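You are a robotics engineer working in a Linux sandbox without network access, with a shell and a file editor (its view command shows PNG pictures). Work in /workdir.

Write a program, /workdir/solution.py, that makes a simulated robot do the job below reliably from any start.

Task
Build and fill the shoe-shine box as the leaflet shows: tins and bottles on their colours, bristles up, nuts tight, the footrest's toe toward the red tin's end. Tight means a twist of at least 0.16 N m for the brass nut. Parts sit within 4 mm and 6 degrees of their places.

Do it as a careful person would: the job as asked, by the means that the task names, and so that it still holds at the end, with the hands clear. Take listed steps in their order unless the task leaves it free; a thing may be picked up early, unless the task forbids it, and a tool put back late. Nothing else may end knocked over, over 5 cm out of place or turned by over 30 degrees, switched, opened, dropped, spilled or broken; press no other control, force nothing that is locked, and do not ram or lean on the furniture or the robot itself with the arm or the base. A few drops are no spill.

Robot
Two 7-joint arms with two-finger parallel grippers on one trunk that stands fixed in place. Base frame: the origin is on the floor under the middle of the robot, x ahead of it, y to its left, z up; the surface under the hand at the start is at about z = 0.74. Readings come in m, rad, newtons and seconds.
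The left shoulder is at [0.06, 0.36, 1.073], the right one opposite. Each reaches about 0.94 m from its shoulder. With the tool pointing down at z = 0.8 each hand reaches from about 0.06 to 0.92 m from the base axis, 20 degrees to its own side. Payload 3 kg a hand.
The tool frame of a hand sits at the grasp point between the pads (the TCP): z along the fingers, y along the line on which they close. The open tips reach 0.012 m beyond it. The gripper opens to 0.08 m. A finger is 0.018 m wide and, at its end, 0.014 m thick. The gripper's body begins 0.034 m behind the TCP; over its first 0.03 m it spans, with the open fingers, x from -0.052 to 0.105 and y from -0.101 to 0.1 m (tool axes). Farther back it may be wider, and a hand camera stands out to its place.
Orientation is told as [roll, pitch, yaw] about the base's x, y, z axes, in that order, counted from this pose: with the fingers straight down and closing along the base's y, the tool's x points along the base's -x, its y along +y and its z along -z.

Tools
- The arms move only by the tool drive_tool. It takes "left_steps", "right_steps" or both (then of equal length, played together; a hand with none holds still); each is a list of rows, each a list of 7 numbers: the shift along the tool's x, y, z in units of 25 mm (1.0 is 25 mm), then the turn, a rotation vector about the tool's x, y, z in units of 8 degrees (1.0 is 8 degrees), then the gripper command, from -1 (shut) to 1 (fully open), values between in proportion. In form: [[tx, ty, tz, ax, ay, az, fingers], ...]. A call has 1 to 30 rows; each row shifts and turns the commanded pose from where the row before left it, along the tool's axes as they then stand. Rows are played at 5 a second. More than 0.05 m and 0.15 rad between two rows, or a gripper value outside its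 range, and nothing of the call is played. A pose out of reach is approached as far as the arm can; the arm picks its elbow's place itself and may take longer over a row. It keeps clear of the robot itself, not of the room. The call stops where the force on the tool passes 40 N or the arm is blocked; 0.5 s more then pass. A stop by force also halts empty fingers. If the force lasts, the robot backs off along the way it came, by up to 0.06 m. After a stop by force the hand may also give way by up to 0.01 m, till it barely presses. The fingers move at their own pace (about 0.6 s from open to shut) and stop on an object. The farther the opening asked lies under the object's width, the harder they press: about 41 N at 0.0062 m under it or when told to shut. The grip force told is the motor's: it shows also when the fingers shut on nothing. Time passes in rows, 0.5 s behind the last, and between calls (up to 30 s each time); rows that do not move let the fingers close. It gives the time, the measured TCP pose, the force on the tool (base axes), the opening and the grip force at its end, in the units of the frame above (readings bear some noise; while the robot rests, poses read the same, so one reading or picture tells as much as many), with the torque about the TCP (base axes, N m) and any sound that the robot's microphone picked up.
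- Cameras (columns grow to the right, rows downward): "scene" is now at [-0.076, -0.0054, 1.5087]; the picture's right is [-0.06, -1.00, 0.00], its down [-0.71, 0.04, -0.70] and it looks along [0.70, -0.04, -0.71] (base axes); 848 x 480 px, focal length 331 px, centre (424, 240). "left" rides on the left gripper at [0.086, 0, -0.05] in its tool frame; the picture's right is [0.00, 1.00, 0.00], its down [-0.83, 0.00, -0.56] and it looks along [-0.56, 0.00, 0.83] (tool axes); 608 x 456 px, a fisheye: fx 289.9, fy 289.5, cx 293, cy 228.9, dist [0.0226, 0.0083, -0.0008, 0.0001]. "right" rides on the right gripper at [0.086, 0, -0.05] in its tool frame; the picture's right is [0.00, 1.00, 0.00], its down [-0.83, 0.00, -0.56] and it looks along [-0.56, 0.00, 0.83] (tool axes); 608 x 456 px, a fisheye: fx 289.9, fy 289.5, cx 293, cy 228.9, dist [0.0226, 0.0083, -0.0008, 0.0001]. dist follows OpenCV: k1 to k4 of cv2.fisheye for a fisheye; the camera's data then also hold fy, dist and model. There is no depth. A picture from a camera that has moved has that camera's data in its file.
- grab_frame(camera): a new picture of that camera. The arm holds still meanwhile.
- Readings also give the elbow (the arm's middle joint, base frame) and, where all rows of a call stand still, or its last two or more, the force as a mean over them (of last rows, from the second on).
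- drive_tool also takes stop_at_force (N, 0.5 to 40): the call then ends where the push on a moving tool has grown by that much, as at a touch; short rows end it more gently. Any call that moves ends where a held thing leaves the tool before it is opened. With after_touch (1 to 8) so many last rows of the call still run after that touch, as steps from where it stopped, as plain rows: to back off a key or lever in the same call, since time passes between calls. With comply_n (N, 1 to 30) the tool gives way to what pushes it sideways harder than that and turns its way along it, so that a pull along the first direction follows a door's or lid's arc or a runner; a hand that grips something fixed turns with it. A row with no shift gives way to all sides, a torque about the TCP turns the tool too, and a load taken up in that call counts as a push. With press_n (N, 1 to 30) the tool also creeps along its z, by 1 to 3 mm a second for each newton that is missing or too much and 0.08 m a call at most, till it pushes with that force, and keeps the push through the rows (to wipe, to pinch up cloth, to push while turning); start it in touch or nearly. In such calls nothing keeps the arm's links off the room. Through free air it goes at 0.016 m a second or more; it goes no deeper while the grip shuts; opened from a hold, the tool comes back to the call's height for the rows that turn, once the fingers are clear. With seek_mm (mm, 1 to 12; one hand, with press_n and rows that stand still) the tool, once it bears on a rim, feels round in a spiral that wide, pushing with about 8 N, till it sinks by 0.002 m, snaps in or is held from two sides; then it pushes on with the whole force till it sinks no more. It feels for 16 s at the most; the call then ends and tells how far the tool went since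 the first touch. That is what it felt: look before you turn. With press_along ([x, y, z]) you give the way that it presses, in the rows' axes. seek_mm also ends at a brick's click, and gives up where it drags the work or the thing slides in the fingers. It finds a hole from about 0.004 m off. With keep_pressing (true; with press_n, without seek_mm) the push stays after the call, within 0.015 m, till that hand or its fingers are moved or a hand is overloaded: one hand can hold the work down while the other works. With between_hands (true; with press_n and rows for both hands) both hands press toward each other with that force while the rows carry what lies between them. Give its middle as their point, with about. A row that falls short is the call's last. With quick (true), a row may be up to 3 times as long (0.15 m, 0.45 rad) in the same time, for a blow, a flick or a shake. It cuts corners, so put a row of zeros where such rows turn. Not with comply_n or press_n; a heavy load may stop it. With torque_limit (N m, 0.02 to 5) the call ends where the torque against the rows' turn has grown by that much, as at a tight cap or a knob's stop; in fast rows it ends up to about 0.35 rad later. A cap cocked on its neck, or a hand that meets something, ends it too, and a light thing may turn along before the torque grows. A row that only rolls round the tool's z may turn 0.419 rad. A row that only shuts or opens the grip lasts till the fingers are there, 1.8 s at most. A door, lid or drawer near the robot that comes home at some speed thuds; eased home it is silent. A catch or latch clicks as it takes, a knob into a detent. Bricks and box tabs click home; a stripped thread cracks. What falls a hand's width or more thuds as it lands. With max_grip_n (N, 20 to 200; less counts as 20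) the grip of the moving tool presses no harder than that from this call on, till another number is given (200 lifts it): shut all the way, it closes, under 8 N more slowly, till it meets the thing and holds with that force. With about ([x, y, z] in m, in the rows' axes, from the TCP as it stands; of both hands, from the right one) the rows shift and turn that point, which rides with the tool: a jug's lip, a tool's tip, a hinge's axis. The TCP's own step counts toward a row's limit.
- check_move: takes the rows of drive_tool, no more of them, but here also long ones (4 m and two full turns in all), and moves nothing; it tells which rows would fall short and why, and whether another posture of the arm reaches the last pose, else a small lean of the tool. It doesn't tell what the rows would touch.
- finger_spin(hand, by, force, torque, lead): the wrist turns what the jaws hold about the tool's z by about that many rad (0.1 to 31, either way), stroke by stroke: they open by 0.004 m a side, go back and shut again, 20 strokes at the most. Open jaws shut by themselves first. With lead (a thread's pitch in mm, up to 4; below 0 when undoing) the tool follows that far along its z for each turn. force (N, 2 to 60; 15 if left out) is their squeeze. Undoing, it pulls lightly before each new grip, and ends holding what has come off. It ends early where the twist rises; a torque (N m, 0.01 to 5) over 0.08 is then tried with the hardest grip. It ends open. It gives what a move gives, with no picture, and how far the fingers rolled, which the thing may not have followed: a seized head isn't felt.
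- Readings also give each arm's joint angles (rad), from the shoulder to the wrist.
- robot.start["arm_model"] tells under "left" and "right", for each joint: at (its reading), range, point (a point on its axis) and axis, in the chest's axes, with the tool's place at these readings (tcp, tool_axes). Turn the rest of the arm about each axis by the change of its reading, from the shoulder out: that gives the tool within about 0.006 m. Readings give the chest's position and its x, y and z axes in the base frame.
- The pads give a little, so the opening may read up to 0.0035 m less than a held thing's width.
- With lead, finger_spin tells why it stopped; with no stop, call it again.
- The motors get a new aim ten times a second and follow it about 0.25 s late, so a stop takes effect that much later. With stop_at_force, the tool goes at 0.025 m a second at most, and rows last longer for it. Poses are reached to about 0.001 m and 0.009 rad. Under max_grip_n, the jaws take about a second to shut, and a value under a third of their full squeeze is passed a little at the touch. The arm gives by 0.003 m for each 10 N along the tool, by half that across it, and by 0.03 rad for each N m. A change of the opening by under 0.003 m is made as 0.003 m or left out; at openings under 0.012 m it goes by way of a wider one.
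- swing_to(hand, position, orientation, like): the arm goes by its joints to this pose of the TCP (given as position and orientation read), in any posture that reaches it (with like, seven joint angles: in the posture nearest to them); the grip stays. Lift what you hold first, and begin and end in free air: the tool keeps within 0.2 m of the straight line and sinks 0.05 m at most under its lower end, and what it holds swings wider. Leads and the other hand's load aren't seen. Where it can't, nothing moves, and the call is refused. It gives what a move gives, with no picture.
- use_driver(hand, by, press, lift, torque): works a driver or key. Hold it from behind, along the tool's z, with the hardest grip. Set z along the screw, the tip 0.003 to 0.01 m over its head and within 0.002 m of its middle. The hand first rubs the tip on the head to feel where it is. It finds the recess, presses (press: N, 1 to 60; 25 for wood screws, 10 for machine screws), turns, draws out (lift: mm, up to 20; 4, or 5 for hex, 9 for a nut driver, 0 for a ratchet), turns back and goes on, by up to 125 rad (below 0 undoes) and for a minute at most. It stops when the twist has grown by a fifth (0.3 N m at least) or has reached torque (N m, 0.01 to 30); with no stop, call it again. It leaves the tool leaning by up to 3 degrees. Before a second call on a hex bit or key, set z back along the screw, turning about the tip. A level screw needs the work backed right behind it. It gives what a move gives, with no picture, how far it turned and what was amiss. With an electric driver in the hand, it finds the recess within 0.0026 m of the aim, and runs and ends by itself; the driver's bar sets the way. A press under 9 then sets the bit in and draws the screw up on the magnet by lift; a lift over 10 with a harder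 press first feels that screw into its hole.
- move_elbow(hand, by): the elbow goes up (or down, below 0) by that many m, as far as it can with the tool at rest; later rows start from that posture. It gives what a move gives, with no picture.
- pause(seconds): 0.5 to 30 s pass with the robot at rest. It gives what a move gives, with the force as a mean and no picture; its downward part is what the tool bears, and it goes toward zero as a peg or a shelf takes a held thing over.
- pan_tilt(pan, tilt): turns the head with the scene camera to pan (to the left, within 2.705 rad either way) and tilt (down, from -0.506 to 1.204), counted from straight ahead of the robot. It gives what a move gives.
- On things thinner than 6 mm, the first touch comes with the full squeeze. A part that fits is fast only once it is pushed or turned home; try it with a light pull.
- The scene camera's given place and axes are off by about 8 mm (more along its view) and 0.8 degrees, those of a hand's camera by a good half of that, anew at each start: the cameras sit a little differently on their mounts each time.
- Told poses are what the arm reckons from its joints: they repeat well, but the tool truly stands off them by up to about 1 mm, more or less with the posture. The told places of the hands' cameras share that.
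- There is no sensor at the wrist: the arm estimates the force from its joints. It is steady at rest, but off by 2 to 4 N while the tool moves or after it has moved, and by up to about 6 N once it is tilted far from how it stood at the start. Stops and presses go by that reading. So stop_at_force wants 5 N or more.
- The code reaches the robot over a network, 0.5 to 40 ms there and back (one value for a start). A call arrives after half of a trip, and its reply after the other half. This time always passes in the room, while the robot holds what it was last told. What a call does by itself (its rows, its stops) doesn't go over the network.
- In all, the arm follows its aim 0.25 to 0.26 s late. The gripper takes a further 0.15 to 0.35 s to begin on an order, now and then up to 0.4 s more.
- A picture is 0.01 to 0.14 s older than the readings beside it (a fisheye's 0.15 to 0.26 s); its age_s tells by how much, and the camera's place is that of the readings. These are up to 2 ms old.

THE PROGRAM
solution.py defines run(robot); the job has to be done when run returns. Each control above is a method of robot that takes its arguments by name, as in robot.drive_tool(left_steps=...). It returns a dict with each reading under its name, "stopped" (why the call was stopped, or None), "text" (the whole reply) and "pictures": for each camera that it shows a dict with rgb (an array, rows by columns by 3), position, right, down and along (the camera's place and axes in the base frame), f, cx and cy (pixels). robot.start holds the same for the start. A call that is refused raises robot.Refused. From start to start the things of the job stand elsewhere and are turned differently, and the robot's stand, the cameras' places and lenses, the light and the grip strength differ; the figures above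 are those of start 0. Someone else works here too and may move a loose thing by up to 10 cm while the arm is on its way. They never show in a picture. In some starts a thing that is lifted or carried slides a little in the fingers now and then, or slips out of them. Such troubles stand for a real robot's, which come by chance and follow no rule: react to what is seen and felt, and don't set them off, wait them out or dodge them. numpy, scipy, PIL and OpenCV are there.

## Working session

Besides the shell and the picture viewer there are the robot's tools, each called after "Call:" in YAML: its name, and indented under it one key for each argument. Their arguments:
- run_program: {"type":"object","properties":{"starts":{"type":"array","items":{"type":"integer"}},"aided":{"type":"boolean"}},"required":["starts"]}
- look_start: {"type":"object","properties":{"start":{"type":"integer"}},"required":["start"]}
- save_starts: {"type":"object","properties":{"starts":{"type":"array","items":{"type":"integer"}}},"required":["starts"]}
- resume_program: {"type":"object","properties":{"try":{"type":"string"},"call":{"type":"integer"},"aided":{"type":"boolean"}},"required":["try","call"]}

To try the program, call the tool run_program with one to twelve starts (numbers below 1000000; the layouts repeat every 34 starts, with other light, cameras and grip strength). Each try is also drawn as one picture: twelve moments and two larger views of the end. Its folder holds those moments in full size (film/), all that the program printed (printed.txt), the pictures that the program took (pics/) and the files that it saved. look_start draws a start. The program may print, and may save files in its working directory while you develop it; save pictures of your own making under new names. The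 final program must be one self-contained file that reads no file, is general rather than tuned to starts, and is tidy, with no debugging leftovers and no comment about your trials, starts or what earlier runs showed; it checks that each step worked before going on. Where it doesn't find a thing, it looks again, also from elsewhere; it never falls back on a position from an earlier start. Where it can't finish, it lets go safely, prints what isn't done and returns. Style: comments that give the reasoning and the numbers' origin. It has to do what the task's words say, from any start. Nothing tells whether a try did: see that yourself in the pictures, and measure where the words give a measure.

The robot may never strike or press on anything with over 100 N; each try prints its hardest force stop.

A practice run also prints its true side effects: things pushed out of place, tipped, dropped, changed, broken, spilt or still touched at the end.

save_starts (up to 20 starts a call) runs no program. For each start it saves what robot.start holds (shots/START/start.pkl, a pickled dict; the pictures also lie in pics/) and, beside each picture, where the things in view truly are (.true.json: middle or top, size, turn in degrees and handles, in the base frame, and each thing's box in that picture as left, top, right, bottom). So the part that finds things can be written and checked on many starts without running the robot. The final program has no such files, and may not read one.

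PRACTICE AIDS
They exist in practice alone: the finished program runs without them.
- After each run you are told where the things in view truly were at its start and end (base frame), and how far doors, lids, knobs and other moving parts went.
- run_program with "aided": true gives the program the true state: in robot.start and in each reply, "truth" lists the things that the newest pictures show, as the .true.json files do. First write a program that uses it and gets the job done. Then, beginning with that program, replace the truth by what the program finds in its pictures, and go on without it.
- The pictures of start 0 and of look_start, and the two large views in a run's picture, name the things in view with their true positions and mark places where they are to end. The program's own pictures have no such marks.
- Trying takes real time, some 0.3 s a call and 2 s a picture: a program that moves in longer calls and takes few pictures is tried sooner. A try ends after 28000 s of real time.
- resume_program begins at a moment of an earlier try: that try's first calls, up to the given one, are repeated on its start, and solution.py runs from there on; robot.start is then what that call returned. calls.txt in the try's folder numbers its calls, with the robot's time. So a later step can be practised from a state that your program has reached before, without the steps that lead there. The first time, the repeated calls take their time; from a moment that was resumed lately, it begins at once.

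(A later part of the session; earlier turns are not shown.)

View /tmp/lf.png

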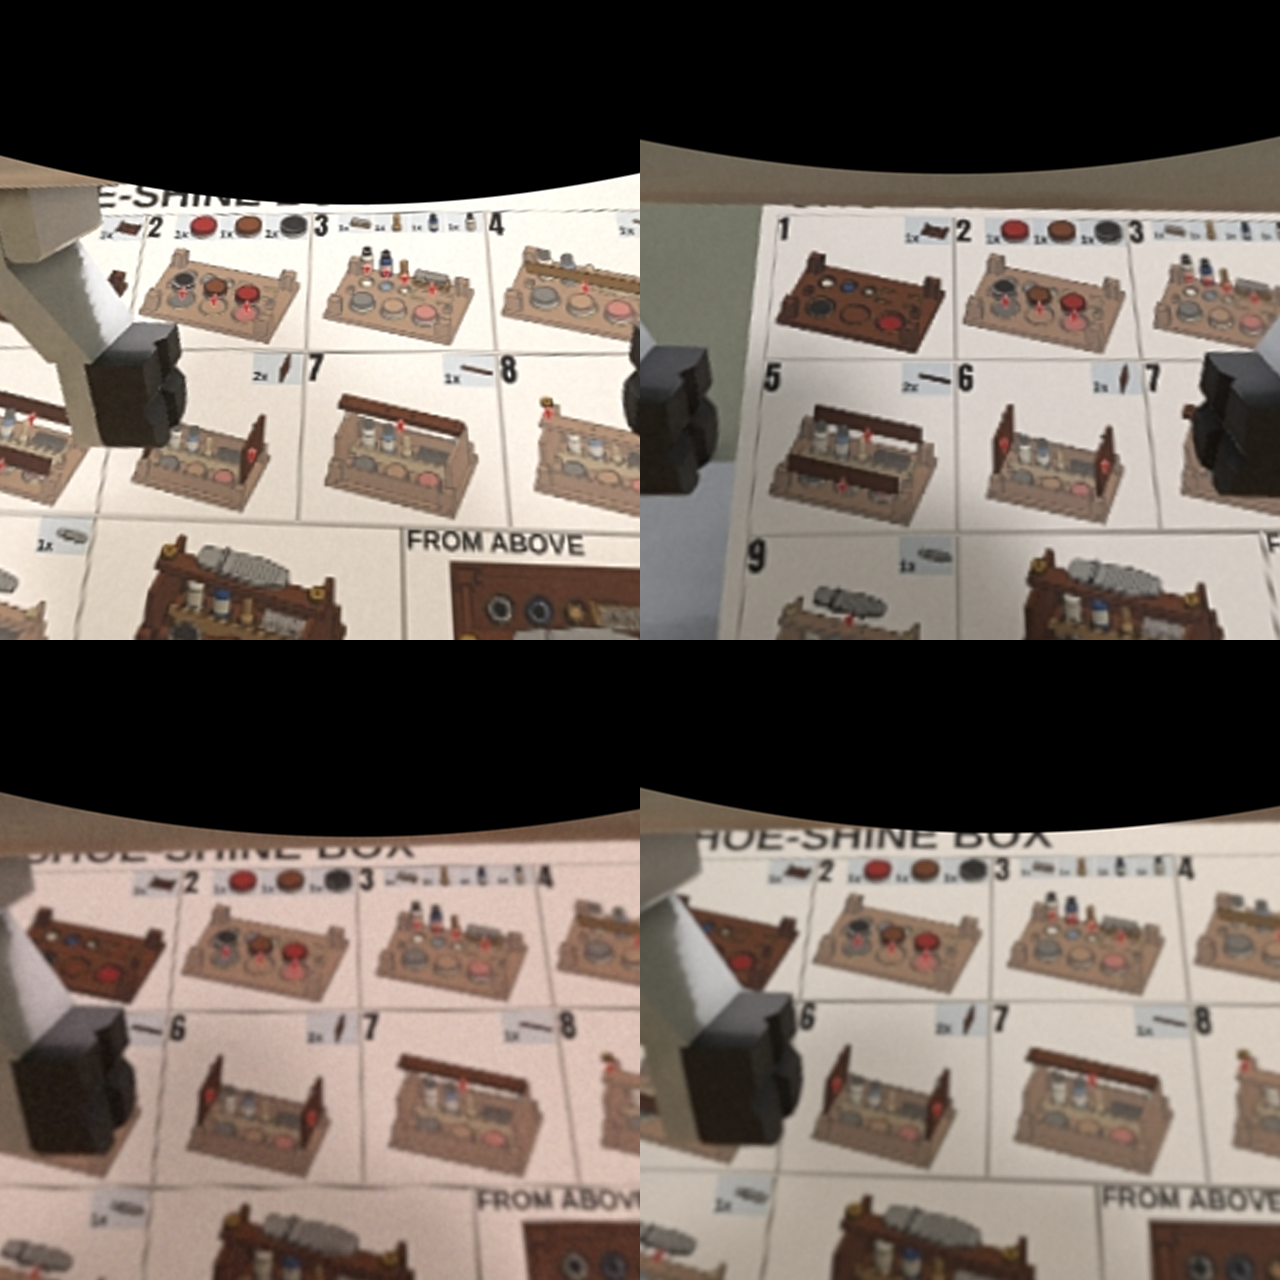

